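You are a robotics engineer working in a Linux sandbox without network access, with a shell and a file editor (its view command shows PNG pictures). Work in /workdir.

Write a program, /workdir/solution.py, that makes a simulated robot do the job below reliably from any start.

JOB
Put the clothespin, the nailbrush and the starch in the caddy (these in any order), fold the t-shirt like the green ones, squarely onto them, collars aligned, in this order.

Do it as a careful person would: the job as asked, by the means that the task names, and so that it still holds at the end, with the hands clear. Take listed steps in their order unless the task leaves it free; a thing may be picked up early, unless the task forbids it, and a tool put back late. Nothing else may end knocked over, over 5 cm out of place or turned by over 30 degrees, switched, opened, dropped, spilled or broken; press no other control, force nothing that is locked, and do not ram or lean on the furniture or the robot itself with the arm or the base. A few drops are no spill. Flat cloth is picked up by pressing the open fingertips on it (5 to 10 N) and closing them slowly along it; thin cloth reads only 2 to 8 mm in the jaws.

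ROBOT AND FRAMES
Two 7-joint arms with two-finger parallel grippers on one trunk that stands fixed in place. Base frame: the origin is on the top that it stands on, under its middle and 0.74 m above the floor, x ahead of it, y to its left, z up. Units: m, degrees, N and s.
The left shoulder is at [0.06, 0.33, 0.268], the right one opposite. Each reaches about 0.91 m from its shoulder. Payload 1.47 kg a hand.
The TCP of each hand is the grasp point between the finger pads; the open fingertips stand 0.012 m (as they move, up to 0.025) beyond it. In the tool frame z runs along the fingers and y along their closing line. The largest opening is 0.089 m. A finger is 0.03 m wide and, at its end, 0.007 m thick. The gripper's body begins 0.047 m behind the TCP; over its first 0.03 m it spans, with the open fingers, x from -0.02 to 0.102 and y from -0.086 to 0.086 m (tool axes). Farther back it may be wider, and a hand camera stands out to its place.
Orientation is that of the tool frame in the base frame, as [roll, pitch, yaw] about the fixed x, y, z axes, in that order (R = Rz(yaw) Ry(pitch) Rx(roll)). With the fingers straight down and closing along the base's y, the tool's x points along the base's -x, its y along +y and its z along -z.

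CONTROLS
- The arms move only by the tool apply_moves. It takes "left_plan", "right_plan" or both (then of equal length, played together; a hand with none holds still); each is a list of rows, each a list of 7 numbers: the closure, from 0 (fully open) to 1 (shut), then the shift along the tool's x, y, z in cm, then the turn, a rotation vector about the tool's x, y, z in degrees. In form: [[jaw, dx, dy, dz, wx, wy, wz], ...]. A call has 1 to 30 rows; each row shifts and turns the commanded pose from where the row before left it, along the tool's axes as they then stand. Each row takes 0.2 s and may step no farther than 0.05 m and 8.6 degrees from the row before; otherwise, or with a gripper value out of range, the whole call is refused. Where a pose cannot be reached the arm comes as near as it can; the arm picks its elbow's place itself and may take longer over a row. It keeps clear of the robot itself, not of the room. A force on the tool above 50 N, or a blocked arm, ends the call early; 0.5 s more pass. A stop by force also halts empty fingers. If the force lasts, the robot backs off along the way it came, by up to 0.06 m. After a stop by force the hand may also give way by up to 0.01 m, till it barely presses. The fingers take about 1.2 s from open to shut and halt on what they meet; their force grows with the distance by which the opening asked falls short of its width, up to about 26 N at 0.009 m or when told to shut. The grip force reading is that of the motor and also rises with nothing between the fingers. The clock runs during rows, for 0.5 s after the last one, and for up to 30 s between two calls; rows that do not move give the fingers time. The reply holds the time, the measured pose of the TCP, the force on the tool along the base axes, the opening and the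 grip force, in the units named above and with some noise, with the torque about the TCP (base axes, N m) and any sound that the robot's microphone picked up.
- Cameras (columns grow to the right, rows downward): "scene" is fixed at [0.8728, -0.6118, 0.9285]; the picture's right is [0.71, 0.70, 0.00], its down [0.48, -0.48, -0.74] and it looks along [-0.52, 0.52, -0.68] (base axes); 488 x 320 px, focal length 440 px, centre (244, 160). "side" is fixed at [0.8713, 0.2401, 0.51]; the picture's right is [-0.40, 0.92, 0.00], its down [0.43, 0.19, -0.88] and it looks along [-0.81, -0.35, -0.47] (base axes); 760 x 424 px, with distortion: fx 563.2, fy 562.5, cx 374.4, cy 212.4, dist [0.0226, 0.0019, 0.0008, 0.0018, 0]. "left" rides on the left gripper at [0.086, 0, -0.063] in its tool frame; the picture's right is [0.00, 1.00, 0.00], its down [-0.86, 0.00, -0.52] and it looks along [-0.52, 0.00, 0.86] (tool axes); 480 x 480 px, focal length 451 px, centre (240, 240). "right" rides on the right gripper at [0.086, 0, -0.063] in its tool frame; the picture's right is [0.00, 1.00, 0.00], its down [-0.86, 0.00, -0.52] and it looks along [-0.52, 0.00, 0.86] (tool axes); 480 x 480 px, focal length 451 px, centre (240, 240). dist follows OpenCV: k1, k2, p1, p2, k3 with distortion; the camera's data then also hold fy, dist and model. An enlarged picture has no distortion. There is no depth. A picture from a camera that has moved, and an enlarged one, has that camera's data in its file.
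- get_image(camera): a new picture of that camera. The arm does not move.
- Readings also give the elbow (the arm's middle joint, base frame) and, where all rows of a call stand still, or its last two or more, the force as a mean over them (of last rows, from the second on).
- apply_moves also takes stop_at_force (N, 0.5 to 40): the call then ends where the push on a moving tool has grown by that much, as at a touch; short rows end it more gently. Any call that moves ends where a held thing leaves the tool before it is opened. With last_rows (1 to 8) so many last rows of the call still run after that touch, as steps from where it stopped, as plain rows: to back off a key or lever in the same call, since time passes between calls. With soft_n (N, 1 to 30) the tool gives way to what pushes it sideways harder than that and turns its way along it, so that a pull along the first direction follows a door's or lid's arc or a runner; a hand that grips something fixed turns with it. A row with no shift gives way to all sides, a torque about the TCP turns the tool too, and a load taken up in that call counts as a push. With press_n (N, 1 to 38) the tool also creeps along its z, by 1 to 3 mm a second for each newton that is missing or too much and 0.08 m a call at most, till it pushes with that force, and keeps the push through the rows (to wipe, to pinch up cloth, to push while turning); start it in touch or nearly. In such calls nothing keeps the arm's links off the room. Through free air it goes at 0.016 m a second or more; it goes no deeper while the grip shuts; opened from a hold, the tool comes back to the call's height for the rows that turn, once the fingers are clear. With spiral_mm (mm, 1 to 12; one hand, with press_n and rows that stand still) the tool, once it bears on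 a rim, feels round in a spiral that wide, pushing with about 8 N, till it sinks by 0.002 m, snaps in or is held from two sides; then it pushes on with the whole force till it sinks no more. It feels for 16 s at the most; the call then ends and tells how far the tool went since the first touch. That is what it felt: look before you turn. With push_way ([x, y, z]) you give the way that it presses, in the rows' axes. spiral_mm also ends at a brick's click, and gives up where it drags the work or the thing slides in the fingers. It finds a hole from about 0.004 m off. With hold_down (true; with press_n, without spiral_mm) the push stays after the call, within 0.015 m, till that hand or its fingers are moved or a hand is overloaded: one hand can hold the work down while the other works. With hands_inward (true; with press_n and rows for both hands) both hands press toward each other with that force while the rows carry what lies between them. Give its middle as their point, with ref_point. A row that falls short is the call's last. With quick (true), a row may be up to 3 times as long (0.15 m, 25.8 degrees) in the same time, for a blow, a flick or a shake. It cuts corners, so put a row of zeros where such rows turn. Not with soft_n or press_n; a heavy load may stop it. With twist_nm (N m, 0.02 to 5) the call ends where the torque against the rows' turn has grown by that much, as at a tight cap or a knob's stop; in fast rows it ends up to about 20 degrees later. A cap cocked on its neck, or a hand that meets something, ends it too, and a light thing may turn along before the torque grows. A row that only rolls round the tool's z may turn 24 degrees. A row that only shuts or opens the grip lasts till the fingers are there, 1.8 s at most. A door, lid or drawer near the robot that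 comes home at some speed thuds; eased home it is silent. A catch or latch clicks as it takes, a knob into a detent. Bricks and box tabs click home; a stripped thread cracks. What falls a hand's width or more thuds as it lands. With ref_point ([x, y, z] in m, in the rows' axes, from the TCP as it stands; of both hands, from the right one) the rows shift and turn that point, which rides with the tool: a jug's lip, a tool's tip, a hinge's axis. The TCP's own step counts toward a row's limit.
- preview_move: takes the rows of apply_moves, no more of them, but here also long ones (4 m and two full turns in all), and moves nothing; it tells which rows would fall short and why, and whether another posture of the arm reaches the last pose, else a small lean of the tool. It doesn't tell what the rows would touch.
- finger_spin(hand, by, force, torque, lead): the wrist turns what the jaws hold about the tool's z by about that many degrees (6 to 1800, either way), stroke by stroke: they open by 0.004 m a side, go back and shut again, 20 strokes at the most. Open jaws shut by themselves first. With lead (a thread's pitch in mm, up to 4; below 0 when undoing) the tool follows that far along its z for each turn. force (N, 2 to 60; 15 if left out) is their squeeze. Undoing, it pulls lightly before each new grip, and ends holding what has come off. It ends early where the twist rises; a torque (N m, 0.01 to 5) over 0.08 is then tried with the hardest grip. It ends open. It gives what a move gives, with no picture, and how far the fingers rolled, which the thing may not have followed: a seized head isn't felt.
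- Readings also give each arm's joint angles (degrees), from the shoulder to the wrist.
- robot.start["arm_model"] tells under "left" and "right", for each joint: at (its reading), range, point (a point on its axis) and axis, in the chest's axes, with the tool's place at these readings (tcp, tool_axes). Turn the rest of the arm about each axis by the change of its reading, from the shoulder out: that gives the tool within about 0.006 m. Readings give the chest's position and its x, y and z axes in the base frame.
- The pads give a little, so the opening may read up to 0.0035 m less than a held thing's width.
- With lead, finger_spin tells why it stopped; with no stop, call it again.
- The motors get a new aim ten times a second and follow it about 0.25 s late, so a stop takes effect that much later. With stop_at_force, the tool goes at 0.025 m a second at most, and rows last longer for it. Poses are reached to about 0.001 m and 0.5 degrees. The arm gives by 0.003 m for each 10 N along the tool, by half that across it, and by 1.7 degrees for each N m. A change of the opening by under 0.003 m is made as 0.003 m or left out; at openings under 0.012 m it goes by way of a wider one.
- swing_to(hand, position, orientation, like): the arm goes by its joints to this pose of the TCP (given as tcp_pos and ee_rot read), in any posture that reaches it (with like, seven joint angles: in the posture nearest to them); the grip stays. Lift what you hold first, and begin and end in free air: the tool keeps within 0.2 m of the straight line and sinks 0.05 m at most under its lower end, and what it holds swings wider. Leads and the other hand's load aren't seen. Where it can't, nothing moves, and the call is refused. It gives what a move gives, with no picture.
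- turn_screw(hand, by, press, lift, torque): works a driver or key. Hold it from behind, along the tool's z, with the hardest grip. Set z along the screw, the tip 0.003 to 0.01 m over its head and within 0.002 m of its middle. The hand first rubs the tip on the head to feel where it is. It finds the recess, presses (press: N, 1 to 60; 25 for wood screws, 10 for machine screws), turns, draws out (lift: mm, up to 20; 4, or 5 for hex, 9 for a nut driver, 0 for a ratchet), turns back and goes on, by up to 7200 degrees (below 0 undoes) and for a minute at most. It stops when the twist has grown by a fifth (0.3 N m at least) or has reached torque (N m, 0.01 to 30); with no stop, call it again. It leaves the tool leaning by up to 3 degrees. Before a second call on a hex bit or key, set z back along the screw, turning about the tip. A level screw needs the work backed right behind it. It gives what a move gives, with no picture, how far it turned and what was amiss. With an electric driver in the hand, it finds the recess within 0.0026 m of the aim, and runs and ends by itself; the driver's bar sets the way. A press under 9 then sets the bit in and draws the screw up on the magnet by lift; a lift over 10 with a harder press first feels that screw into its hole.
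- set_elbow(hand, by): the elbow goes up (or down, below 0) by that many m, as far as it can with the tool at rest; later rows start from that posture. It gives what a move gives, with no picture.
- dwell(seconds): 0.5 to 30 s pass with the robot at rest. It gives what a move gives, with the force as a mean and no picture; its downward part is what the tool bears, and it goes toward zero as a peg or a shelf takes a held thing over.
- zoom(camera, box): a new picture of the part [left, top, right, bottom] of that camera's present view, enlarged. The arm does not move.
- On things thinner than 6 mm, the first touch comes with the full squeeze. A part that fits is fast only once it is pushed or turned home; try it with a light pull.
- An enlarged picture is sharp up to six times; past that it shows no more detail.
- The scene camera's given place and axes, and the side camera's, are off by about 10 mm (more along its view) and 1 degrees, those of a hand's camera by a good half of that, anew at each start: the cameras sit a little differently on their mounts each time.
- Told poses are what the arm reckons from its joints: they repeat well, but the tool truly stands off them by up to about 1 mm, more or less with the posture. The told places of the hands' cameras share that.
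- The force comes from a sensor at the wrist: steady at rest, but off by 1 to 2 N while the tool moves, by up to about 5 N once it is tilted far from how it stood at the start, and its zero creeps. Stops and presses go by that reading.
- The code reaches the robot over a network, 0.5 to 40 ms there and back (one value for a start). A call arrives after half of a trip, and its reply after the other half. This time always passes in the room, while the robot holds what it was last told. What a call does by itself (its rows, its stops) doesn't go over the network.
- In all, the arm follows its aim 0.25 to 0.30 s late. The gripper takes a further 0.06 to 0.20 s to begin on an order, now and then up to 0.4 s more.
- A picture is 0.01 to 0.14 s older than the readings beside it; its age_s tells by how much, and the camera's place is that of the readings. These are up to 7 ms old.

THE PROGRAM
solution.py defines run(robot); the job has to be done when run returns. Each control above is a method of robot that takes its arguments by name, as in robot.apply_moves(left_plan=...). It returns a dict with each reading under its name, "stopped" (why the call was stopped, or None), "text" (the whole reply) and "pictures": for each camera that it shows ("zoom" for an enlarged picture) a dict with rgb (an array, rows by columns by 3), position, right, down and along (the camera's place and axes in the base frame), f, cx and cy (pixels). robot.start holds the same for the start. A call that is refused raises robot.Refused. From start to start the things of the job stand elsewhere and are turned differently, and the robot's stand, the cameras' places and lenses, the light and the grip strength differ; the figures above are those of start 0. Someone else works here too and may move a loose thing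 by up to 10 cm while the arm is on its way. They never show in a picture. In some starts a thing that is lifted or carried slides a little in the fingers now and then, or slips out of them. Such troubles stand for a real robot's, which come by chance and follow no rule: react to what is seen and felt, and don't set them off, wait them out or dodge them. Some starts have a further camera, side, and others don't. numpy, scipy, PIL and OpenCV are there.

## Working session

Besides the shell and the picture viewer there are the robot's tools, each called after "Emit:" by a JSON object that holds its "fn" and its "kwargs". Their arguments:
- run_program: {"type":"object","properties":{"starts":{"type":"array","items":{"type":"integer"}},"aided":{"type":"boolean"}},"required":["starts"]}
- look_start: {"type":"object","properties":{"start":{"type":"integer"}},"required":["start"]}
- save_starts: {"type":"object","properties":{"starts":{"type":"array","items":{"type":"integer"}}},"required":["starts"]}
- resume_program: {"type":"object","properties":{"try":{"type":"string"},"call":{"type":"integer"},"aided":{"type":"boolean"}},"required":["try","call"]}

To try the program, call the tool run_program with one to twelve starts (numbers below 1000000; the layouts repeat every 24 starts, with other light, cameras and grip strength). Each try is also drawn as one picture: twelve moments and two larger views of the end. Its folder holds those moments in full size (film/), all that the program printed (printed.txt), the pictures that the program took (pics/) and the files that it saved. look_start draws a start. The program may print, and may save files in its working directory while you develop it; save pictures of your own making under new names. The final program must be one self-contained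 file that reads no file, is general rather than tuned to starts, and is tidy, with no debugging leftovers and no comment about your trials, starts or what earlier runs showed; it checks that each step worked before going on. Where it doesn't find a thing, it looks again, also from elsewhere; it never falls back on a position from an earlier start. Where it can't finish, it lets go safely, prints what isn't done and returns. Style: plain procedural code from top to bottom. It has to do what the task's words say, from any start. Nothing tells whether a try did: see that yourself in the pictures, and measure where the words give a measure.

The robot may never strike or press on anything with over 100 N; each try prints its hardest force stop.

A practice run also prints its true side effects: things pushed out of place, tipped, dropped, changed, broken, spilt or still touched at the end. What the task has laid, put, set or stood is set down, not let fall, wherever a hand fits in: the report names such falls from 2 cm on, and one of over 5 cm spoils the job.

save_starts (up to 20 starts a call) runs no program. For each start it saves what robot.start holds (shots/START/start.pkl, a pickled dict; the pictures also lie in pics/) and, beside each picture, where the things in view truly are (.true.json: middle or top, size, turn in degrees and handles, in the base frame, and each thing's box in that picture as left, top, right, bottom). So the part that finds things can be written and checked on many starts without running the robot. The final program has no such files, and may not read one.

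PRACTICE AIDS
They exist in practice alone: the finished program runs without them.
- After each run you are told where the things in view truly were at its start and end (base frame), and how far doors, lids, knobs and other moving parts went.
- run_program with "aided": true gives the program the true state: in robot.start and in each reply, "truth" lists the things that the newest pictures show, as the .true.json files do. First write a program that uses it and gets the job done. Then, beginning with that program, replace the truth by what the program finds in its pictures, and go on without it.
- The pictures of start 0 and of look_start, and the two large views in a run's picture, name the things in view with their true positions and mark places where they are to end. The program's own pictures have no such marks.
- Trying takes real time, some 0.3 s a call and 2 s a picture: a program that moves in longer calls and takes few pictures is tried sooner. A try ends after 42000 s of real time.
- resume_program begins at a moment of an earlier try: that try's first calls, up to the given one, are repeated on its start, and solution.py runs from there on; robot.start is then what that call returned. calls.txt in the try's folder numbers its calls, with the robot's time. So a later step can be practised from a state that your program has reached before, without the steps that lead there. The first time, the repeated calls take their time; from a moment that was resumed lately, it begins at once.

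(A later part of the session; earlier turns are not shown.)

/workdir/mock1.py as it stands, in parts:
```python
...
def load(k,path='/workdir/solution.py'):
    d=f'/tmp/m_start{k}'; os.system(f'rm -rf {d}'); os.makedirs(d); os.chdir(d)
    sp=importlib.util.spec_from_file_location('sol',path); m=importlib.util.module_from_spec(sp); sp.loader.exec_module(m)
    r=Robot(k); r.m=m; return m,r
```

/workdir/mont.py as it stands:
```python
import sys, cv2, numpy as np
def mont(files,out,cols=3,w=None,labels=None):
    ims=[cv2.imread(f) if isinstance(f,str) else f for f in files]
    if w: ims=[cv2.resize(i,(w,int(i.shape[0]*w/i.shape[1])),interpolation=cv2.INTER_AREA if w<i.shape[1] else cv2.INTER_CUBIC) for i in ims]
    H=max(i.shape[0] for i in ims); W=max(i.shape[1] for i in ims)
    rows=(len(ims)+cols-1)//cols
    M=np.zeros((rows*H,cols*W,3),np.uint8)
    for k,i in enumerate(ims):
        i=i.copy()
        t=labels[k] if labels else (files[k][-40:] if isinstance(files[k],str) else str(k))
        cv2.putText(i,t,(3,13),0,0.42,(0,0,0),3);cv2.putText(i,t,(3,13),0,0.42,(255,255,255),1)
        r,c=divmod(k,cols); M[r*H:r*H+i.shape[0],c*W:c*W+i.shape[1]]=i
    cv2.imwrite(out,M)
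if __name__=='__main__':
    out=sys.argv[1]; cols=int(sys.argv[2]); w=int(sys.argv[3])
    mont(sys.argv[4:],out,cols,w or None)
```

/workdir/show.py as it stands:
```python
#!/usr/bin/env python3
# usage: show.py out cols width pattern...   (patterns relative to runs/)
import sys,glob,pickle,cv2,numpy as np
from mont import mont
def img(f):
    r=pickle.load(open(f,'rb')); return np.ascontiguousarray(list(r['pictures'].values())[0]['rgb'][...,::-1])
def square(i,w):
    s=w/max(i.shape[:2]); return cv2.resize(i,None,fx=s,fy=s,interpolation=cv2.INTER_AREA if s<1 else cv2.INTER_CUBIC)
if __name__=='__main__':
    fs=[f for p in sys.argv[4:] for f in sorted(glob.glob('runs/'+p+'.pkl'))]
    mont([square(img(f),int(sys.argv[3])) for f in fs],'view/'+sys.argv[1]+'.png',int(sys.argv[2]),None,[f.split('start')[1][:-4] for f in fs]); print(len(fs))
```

View /workdir/view/a.png

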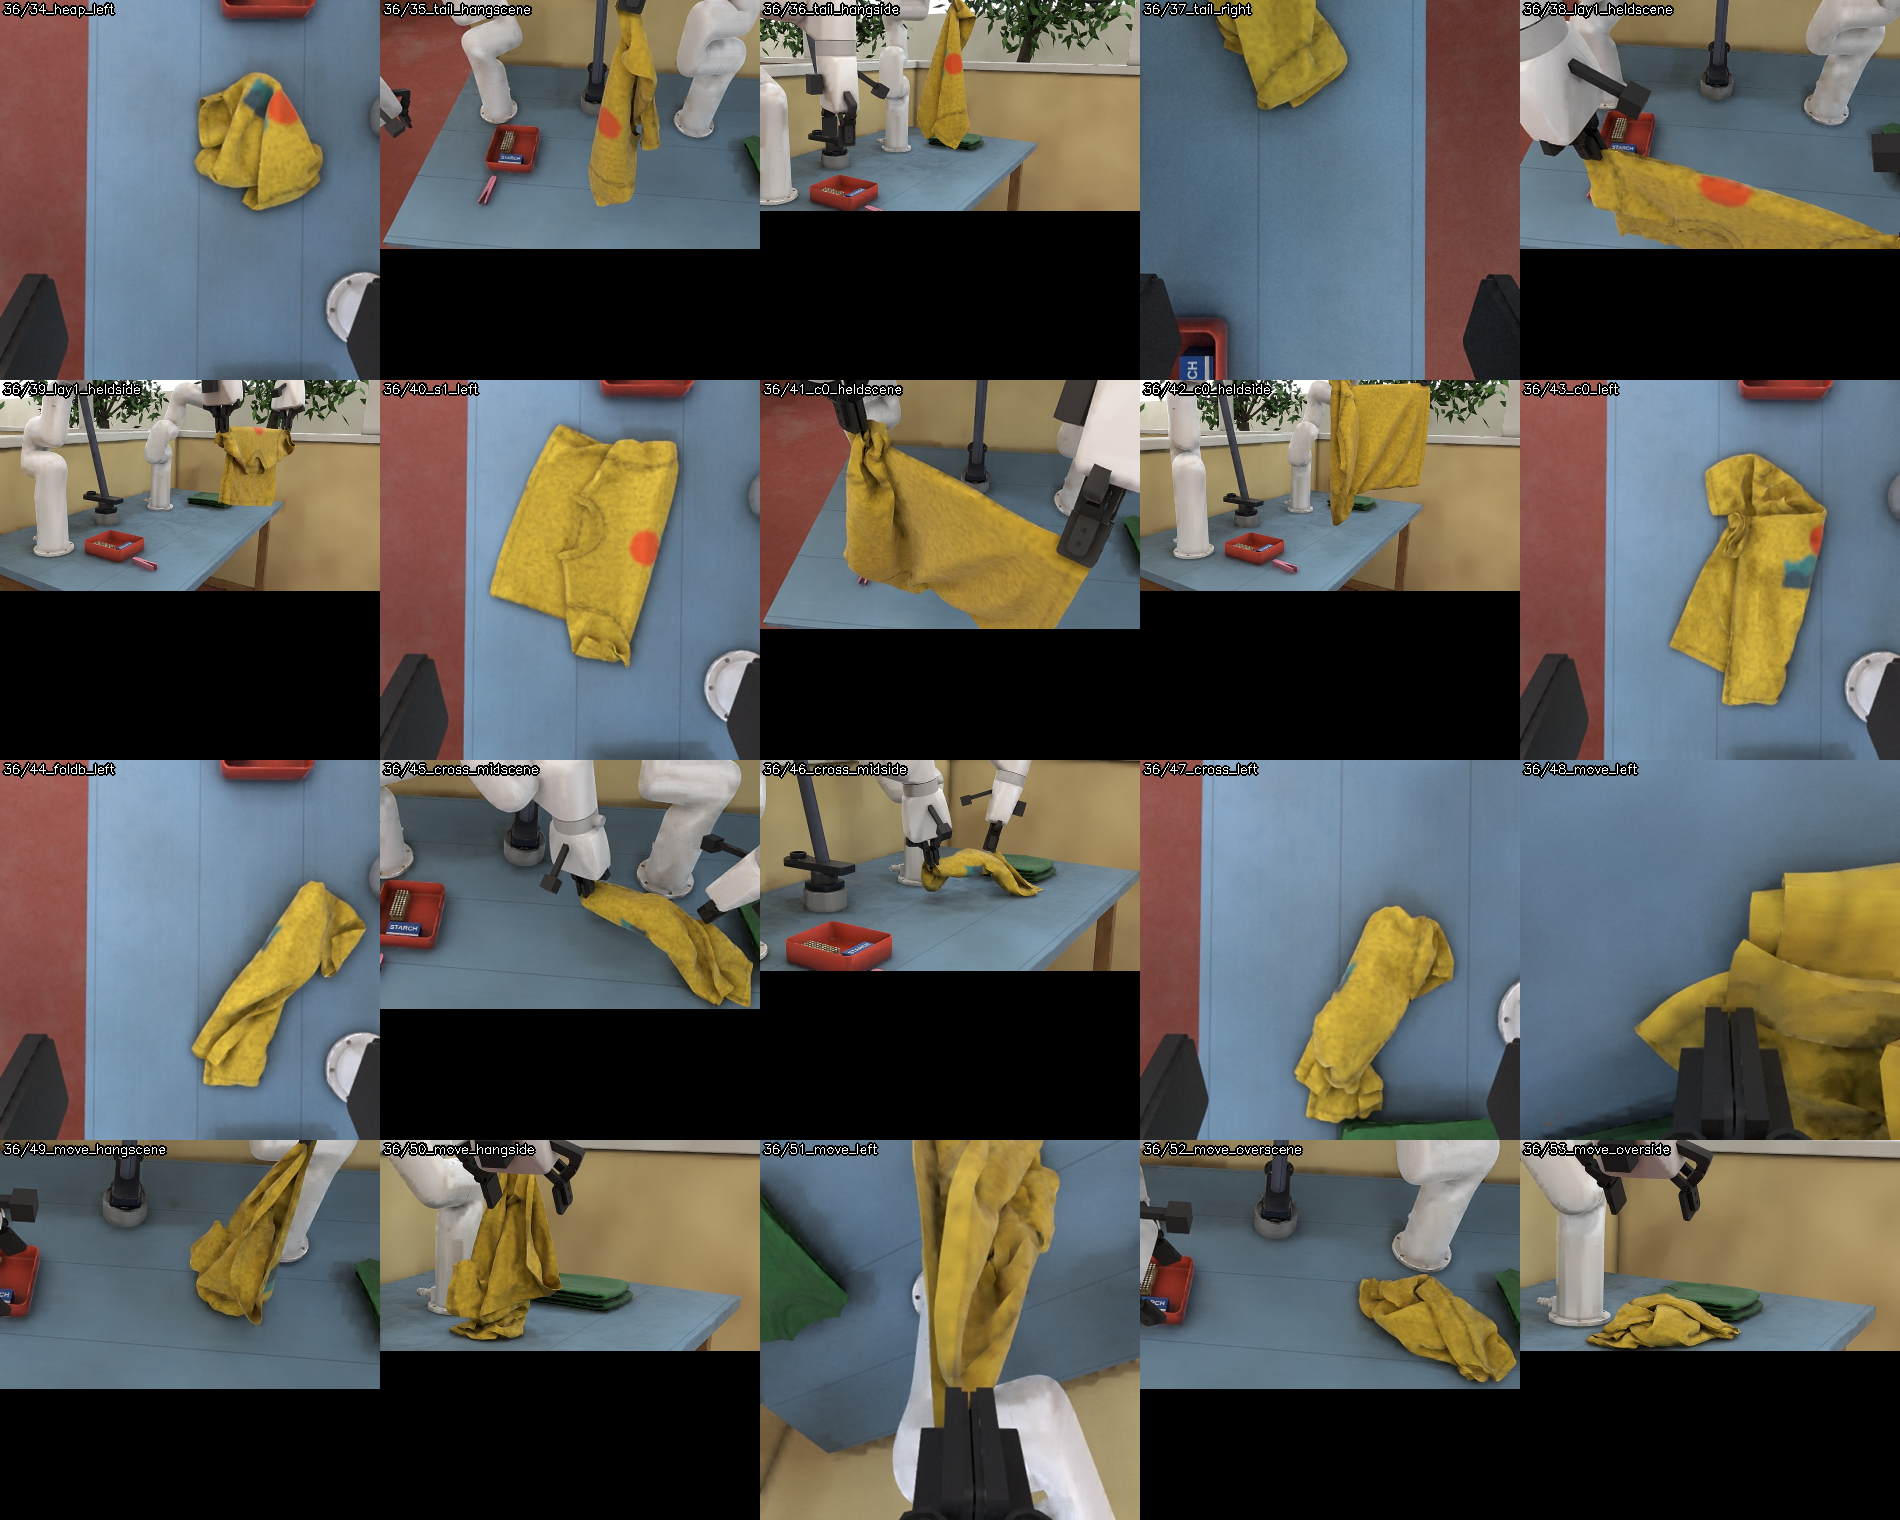

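View /workdir/view/b.png

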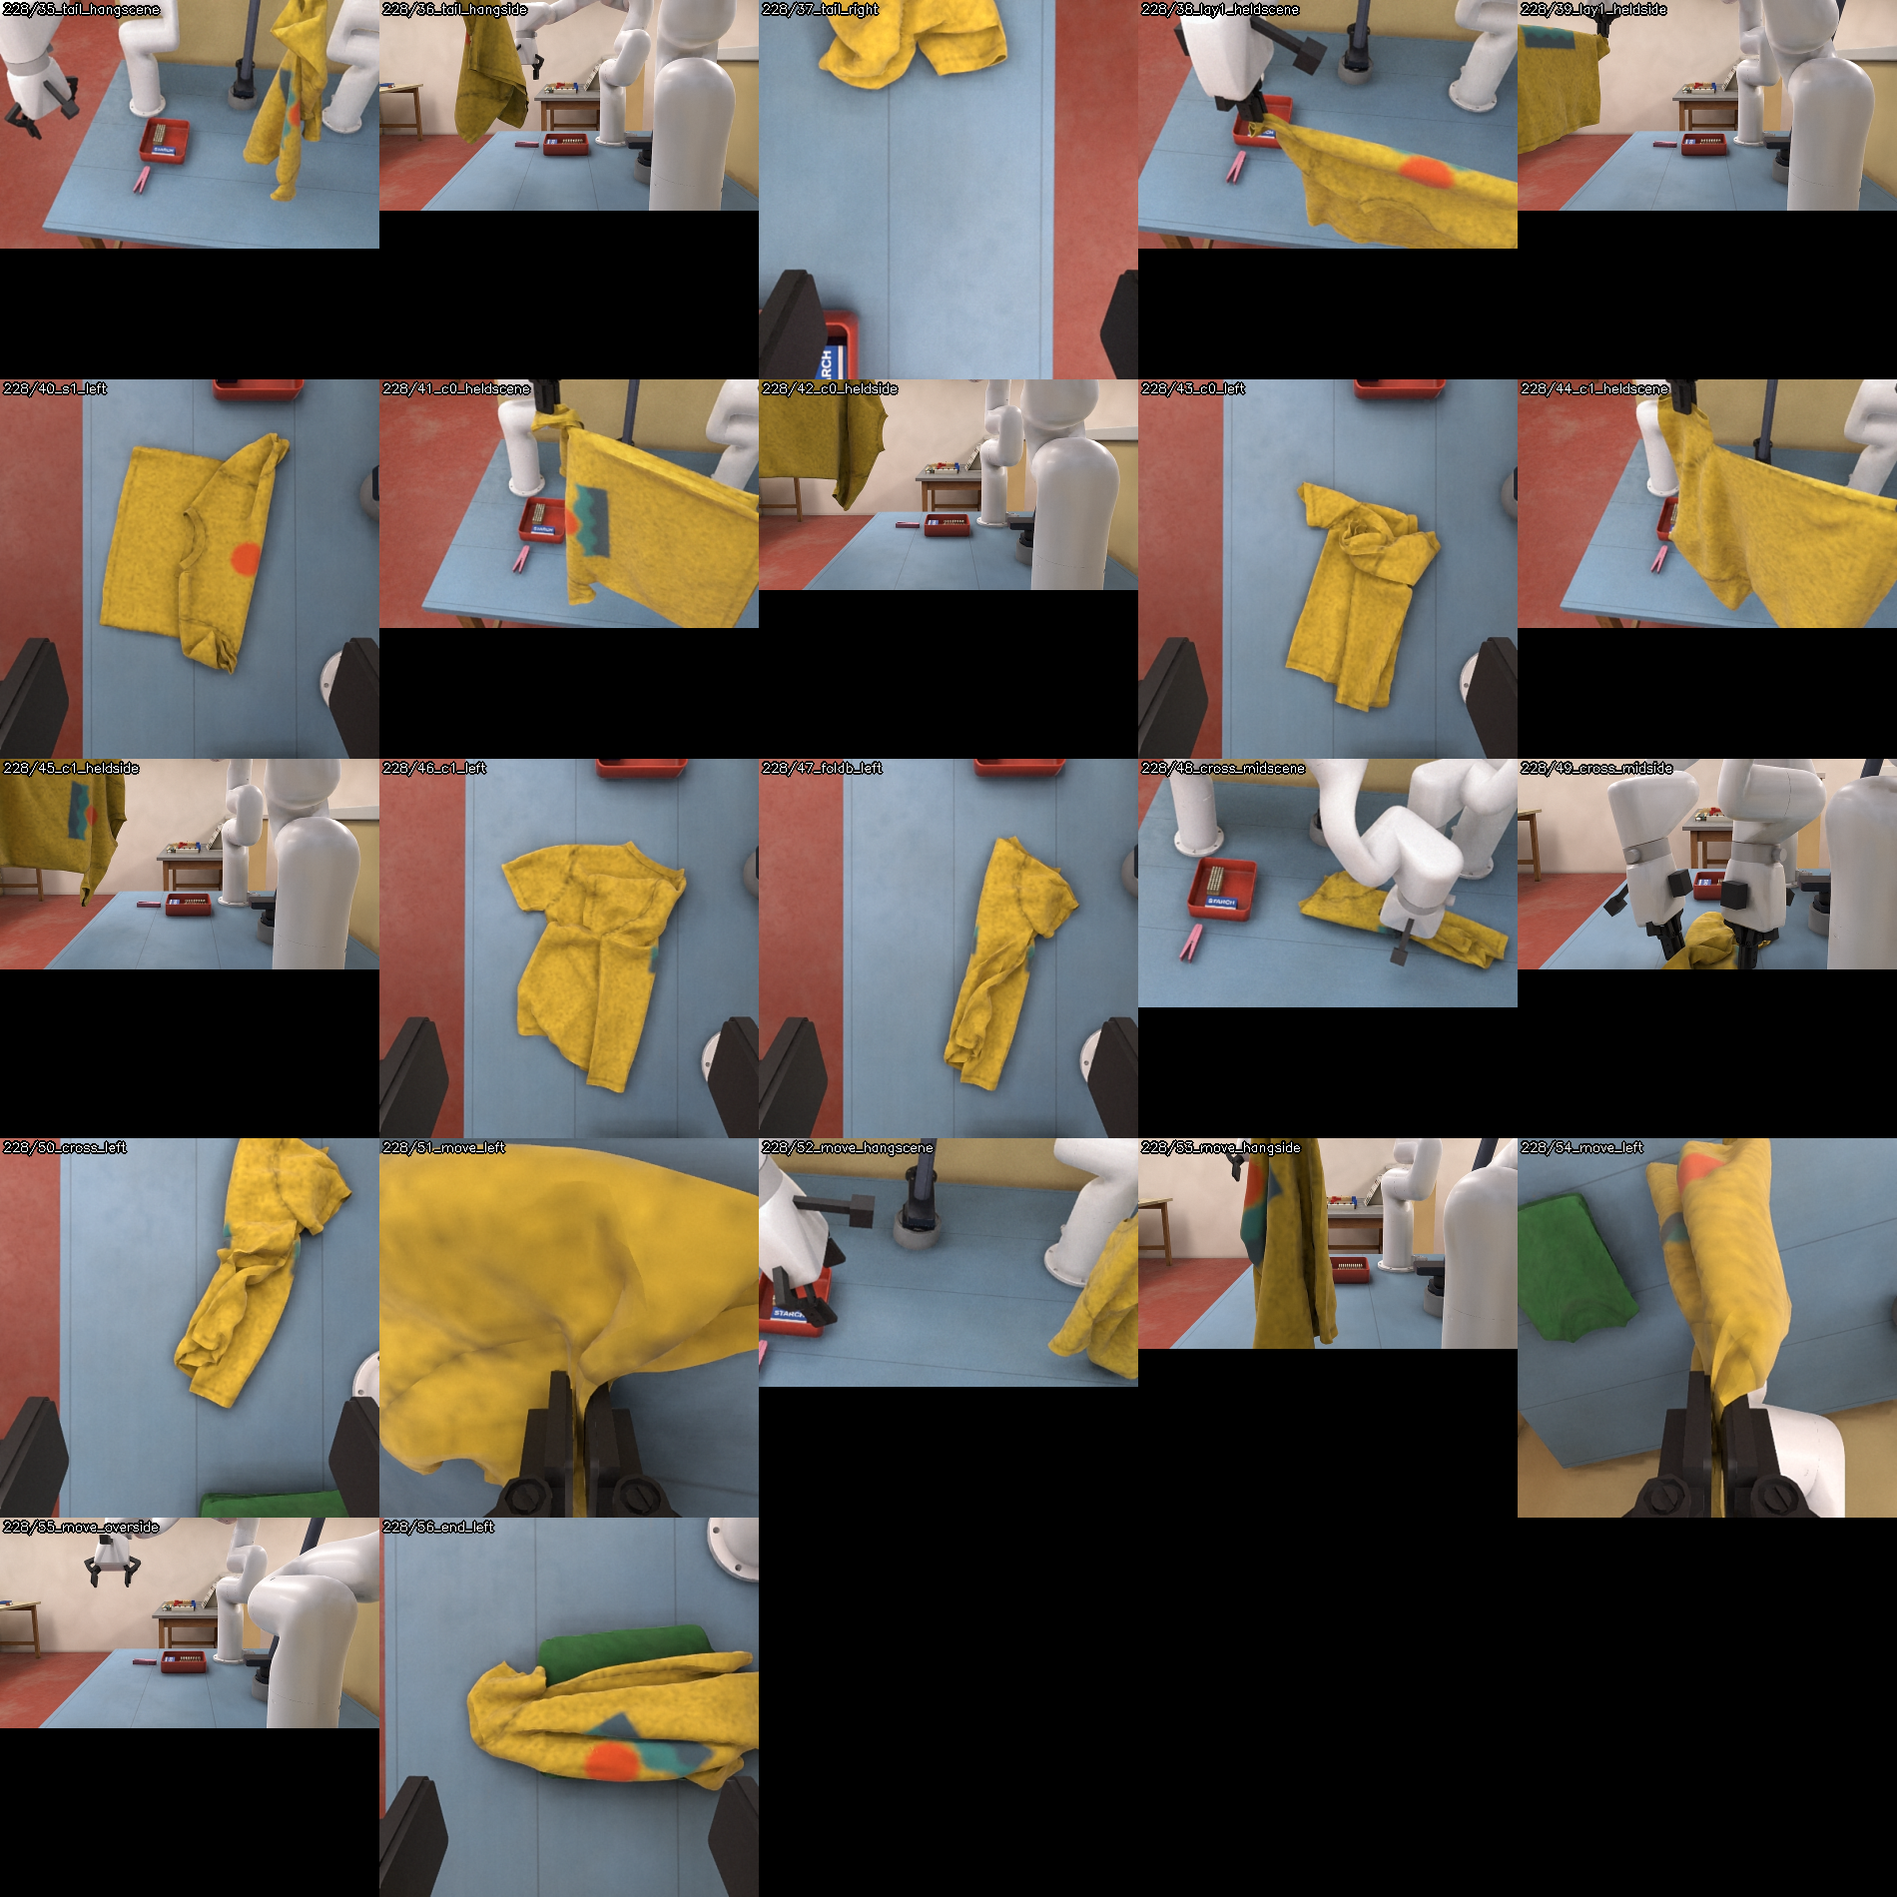

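```bash
cd /workdir && ls runs/007_start136 runs/007_start156 runs/007_start92| grep -v survey | grep -v items| tr '\n' ' '; ./show.py a 6 320 '007_start136/*_[tlscfme]*[aly1023bsed]_*' '007_start156/*_[tlscfme]*[aly1023bsed]_*' 
```

```text
runs/007_start136: 31_heap_left.pkl 32_tail_hangscene.pkl 33_tail_hangside.pkl 34_tail_right.pkl 35_lay1_heldscene.pkl 36_lay1_heldside.pkl 37_s1_left.pkl 38_c0_heldscene.pkl 39_c0_heldside.pkl 40_c0_left.pkl 41_foldb_left.pkl 42_cross_midscene.pkl 43_cross_midside.pkl 44_cross_left.pkl 45_move_left.pkl 46_move_hangscene.pkl 47_move_hangside.pkl 48_move_left.pkl 49_move_overside.pkl 50_end_left.pkl 51_end_side.pkl calls.txt film film.png log.txt pics printed.txt solution.py  runs/007_start156: 34_heap_left.pkl 35_tail_hangscene.pkl 36_tail_hangside.pkl 37_tail_left.pkl 38_lay1_heldscene.pkl 39_lay1_heldside.pkl 40_s1_left.pkl 41_c0_heldscene.pkl 42_c0_heldside.pkl 43_c0_left.pkl 44_foldb_left.pkl calls.txt film film.png log.txt pics printed.txt solution.py  runs/007_start92: 38_heap_left.pkl 39_tail_hangscene.pkl 40_tail_hangside.pkl 41_tail_right.pkl 42_lay1_heldscene.pkl 43_lay1_heldside.pkl 44_s1_left.pkl calls.txt film film.png log.txt pics printed.txt solution.py 50
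```

```bash
cd /workdir && ./show.py a 6 320 '007_start136/3[3-9]*' '007_start136/4[0147]*' '007_start136/50*' '007_start156/3[5-9]*' '007_start156/4*' '007_start92/4*' '007_start64/*_tail*' '007_start280/*tail*'
```

```text
33
```

View /workdir/view/a.png

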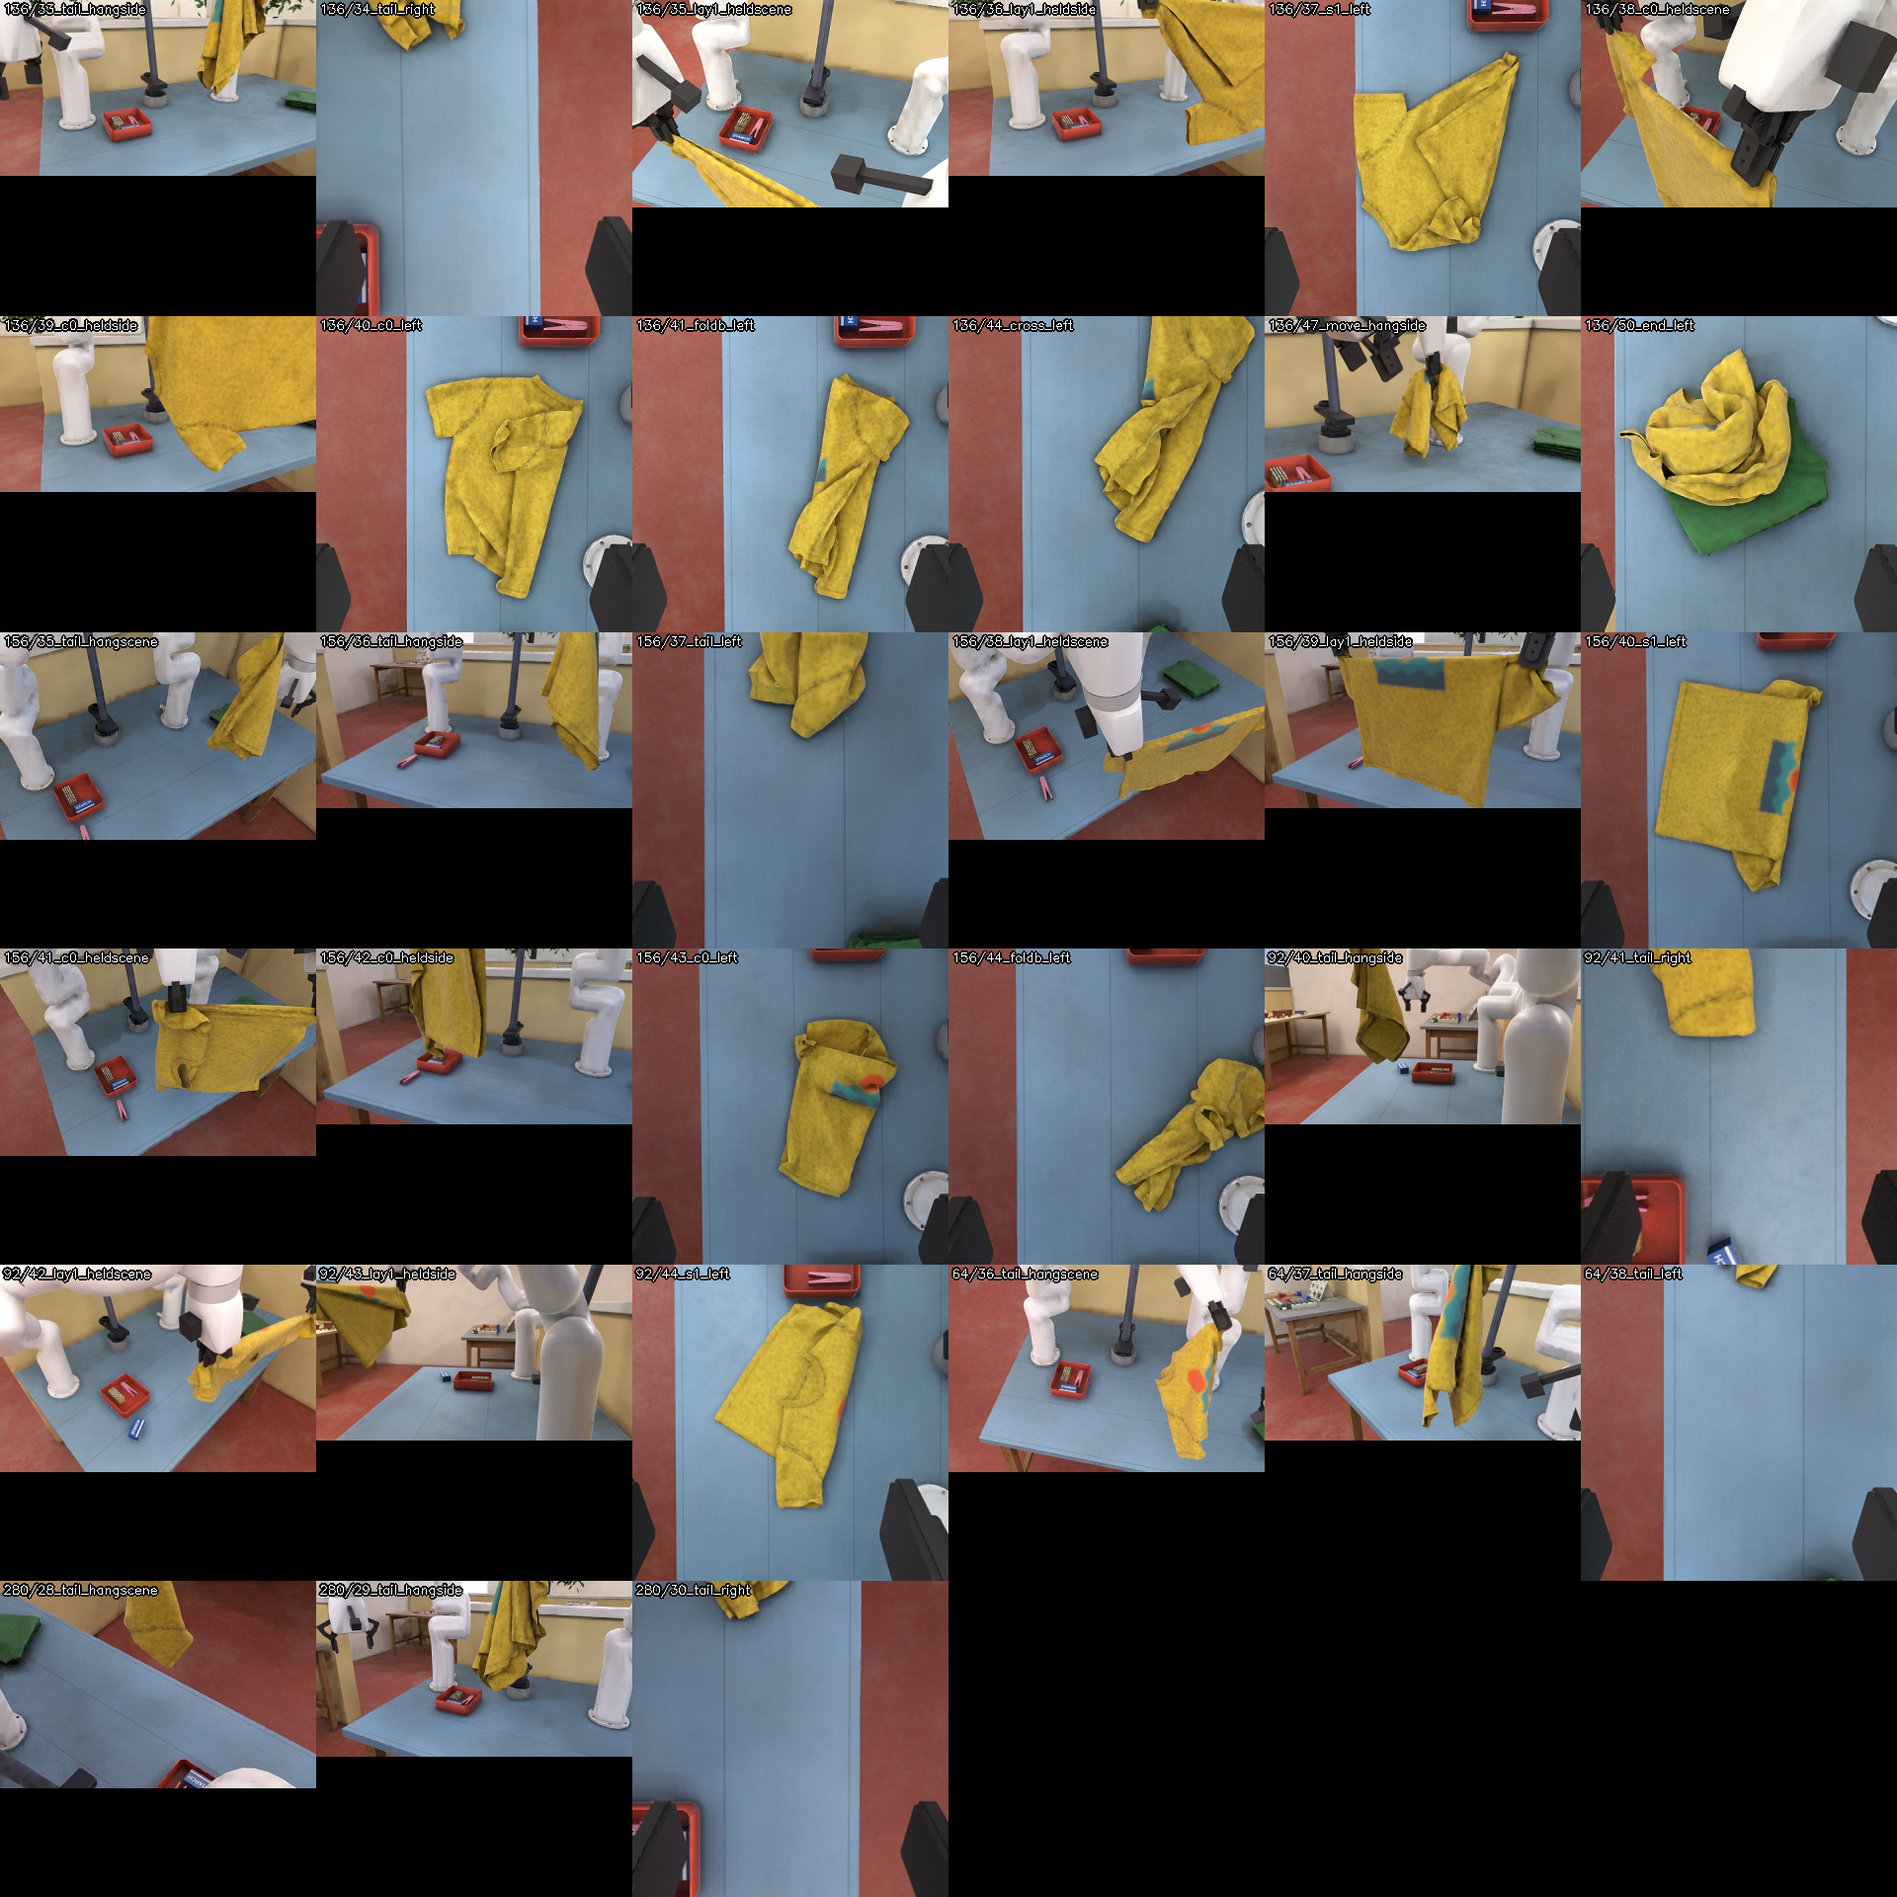

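```bash
cd /workdir && python3 - <<'E'
import pickle,glob,numpy as np
s=pickle.load(open('shots/0/start.pkl','rb'))
for h in('left','right'):
    m=s['arm_model'][h]
    print(h,{k:v for k,v in m.items() if k!='joints'})
    for j in m['joints']: print('  ',j)
for st in (20,64,228):
    print(st)
    for f in sorted(glob.glob(f'runs/007_start{st}/*.pkl')):
        r=pickle.load(open(f,'rb'))['state']
        n=int(f.split('/')[-1][:2])
        if n in(1,3,5,7,9,11,14,15) or n>32: print(f.split('/')[-1][:22].ljust(22),*[f"{h[0]} {np.round(r[h+'_tcp_pos'],2)} {np.round(r[h+'_joint angles']).astype(int).tolist()}" for h in('left','right')])
E
tail -5 runs/007_start20/calls.txt | cut -c1-900; cat kin.py
```

```text
left {'at': [69.63, -19.69, -39.62, 119.19, -12.75, 76.55, -145.24], 'range': [[-175.0, 175.0], [-116.0, 118.0], [-175.0, 175.0], [-3.0, 181.0], [-175.0, 175.0], [-95.0, 178.0], [-175.0, 175.0]], 'point': [[0.06, 0.33, 0.0], [0.06, 0.33, 0.0], [0.0256, 0.4225, 0.2759], [0.0703, 0.3985, 0.2895], [0.3683, 0.2129, 0.2833], [0.3683, 0.2129, 0.2833], [0.4308, 0.1696, 0.1863]], 'axis': [[0.0, 0.0, -1.0], [0.9375, 0.3481, 0.0], [0.1173, -0.3158, -0.9415], [0.5131, 0.831, -0.2149], [-0.7995, 0.5538, 0.2327], [0.5694, 0.8221, -0.0003], [0.0002, 0.0002, 1.0]], 'slides': [False, False, False, False, False, False, False], 'tcp': [0.4307, 0.1696, 0.0365], 'tool_axes': [[-1.0, -0.0008, 0.0002], [-0.0008, 1.0, -0.0002], [-0.0002, -0.0002, -1.0]]}
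230 82.2 s get_image
231 84.5 s apply_moves
232 86.4 s apply_moves
233 92.4 s apply_moves
234 95.1 s apply_moves
import numpy as np,pickle
from scipy.spatial.transform import Rotation as Rot
M=pickle.load(open('/workdir/shots/0/start.pkl','rb'))['arm_model']
CH=np.array([0,0,0.268])
def rod(a,t):
    K=np.array([[0,-a[2],a[1]],[a[2],0,-a[0]],[-a[1],a[0],0]]); return np.eye(3)+np.sin(t)*K+(1-np.cos(t))*K@K
def fk(h,q):
    m=M[h]; R=np.eye(3); t=np.zeros(3); P=[];A=[]
    for i in range(7):
        p=R@m['point'][i]+t; a=R@m['axis'][i]; a/=np.linalg.norm(a); P.append(p+CH);A.append(a)
        Q=rod(a,np.radians(q[i]-m['at'][i])); R=Q@R; t=Q@(t-p)+p
    return R@m['tcp']+t+CH, R@np.array(m['tool_axes']).T, np.array(P),np.array(A)
if __name__=='__main__':
    for h in M:
        p,R,P,A=fk(h,np.zeros(7)); print(h,p.round(3),R.round(2),P.round(3),A.round(2),sep='\n')Traceback (most recent call last):
  File "<stdin>", line 6, in <module>
KeyError: 'joints'
```

```bash
cd /workdir && python3 - <<'E'
import pickle,numpy as np
L=pickle.load(open('layouts.pkl','rb'))
for k in range(24):
    d=L[k]; f=lambda n:(np.round(d[n]['centre'][:2],2).tolist(),d[n].get('yaw')) if n in d else None
    print(k,'caddy',f('caddy'),'pile',f('folded green t-shirt'),'heap',f('yellow t-shirt'))
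E
```

```text
0 caddy ([0.18, -0.18], 90.0) pile ([0.17, 0.51], 95.0) heap ([0.25, 0.12], None)
1 caddy ([0.18, -0.18], 90.0) pile ([0.32, 0.46], 82.0) heap ([0.2, 0.16], None)
2 caddy ([0.24, -0.14], 90.0) pile None heap ([0.31, 0.22], None)
3 caddy ([0.18, -0.48], 90.0) pile ([0.3, 0.28], 110.0) heap ([0.23, -0.16], None)
4 caddy ([0.24, -0.14], 90.0) pile None heap ([0.26, 0.21], None)
5 caddy ([0.24, -0.14], 90.0) pile ([0.2, 0.56], 111.0) heap ([0.28, 0.15], None)
6 caddy ([0.24, -0.14], 90.0) pile ([0.23, 0.63], 90.0) heap ([0.34, 0.25], None)
7 caddy ([0.24, -0.14], 90.0) pile ([0.35, 0.5], 85.0) heap ([0.31, 0.26], None)
8 caddy ([0.24, -0.14], 90.0) pile None heap ([0.26, 0.2], None)
9 caddy ([0.24, -0.34], 90.0) pile ([0.3, 0.35], 60.0) heap ([0.3, -0.03], None)
10 caddy ([0.24, -0.14], 90.0) pile None heap ([0.3, 0.27], None)
11 caddy ([0.34, -0.23], 13.0) pile ([0.32, 0.62], 58.0) heap ([0.29, 0.27], None)
12 caddy ([0.24, -0.24], 90.0) pile ([0.23, 0.55], 92.0) heap ([0.24, 0.06], None)
13 caddy ([0.24, -0.14], 90.0) pile None heap ([0.25, 0.24], None)
14 caddy ([0.24, -0.14], 90.0) pile None heap ([0.26, 0.24], None)
15 caddy ([0.35, -0.13], -47.0) pile None heap ([0.3, 0.18], None)
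16 caddy ([0.18, -0.18], 90.0) pile ([0.3, 0.6], 117.0) heap ([0.19, 0.16], None)
17 caddy ([0.29, -0.12], -150.0) pile None heap ([0.31, 0.26], None)
18 caddy ([0.27, -0.18], -162.0) pile ([0.29, 0.5], 69.0) heap ([0.33, 0.27], None)
19 caddy ([0.33, -0.14], 135.0) pile None heap ([0.1, 0.14], None)
20 caddy None pile None heap ([0.4, 0.16], None)
21 caddy None pile None heap ([0.35, 0.13], None)
22 caddy None pile None heap ([0.26, 0.18], None)
23 caddy None pile None heap ([0.3, 0.15], None)
```

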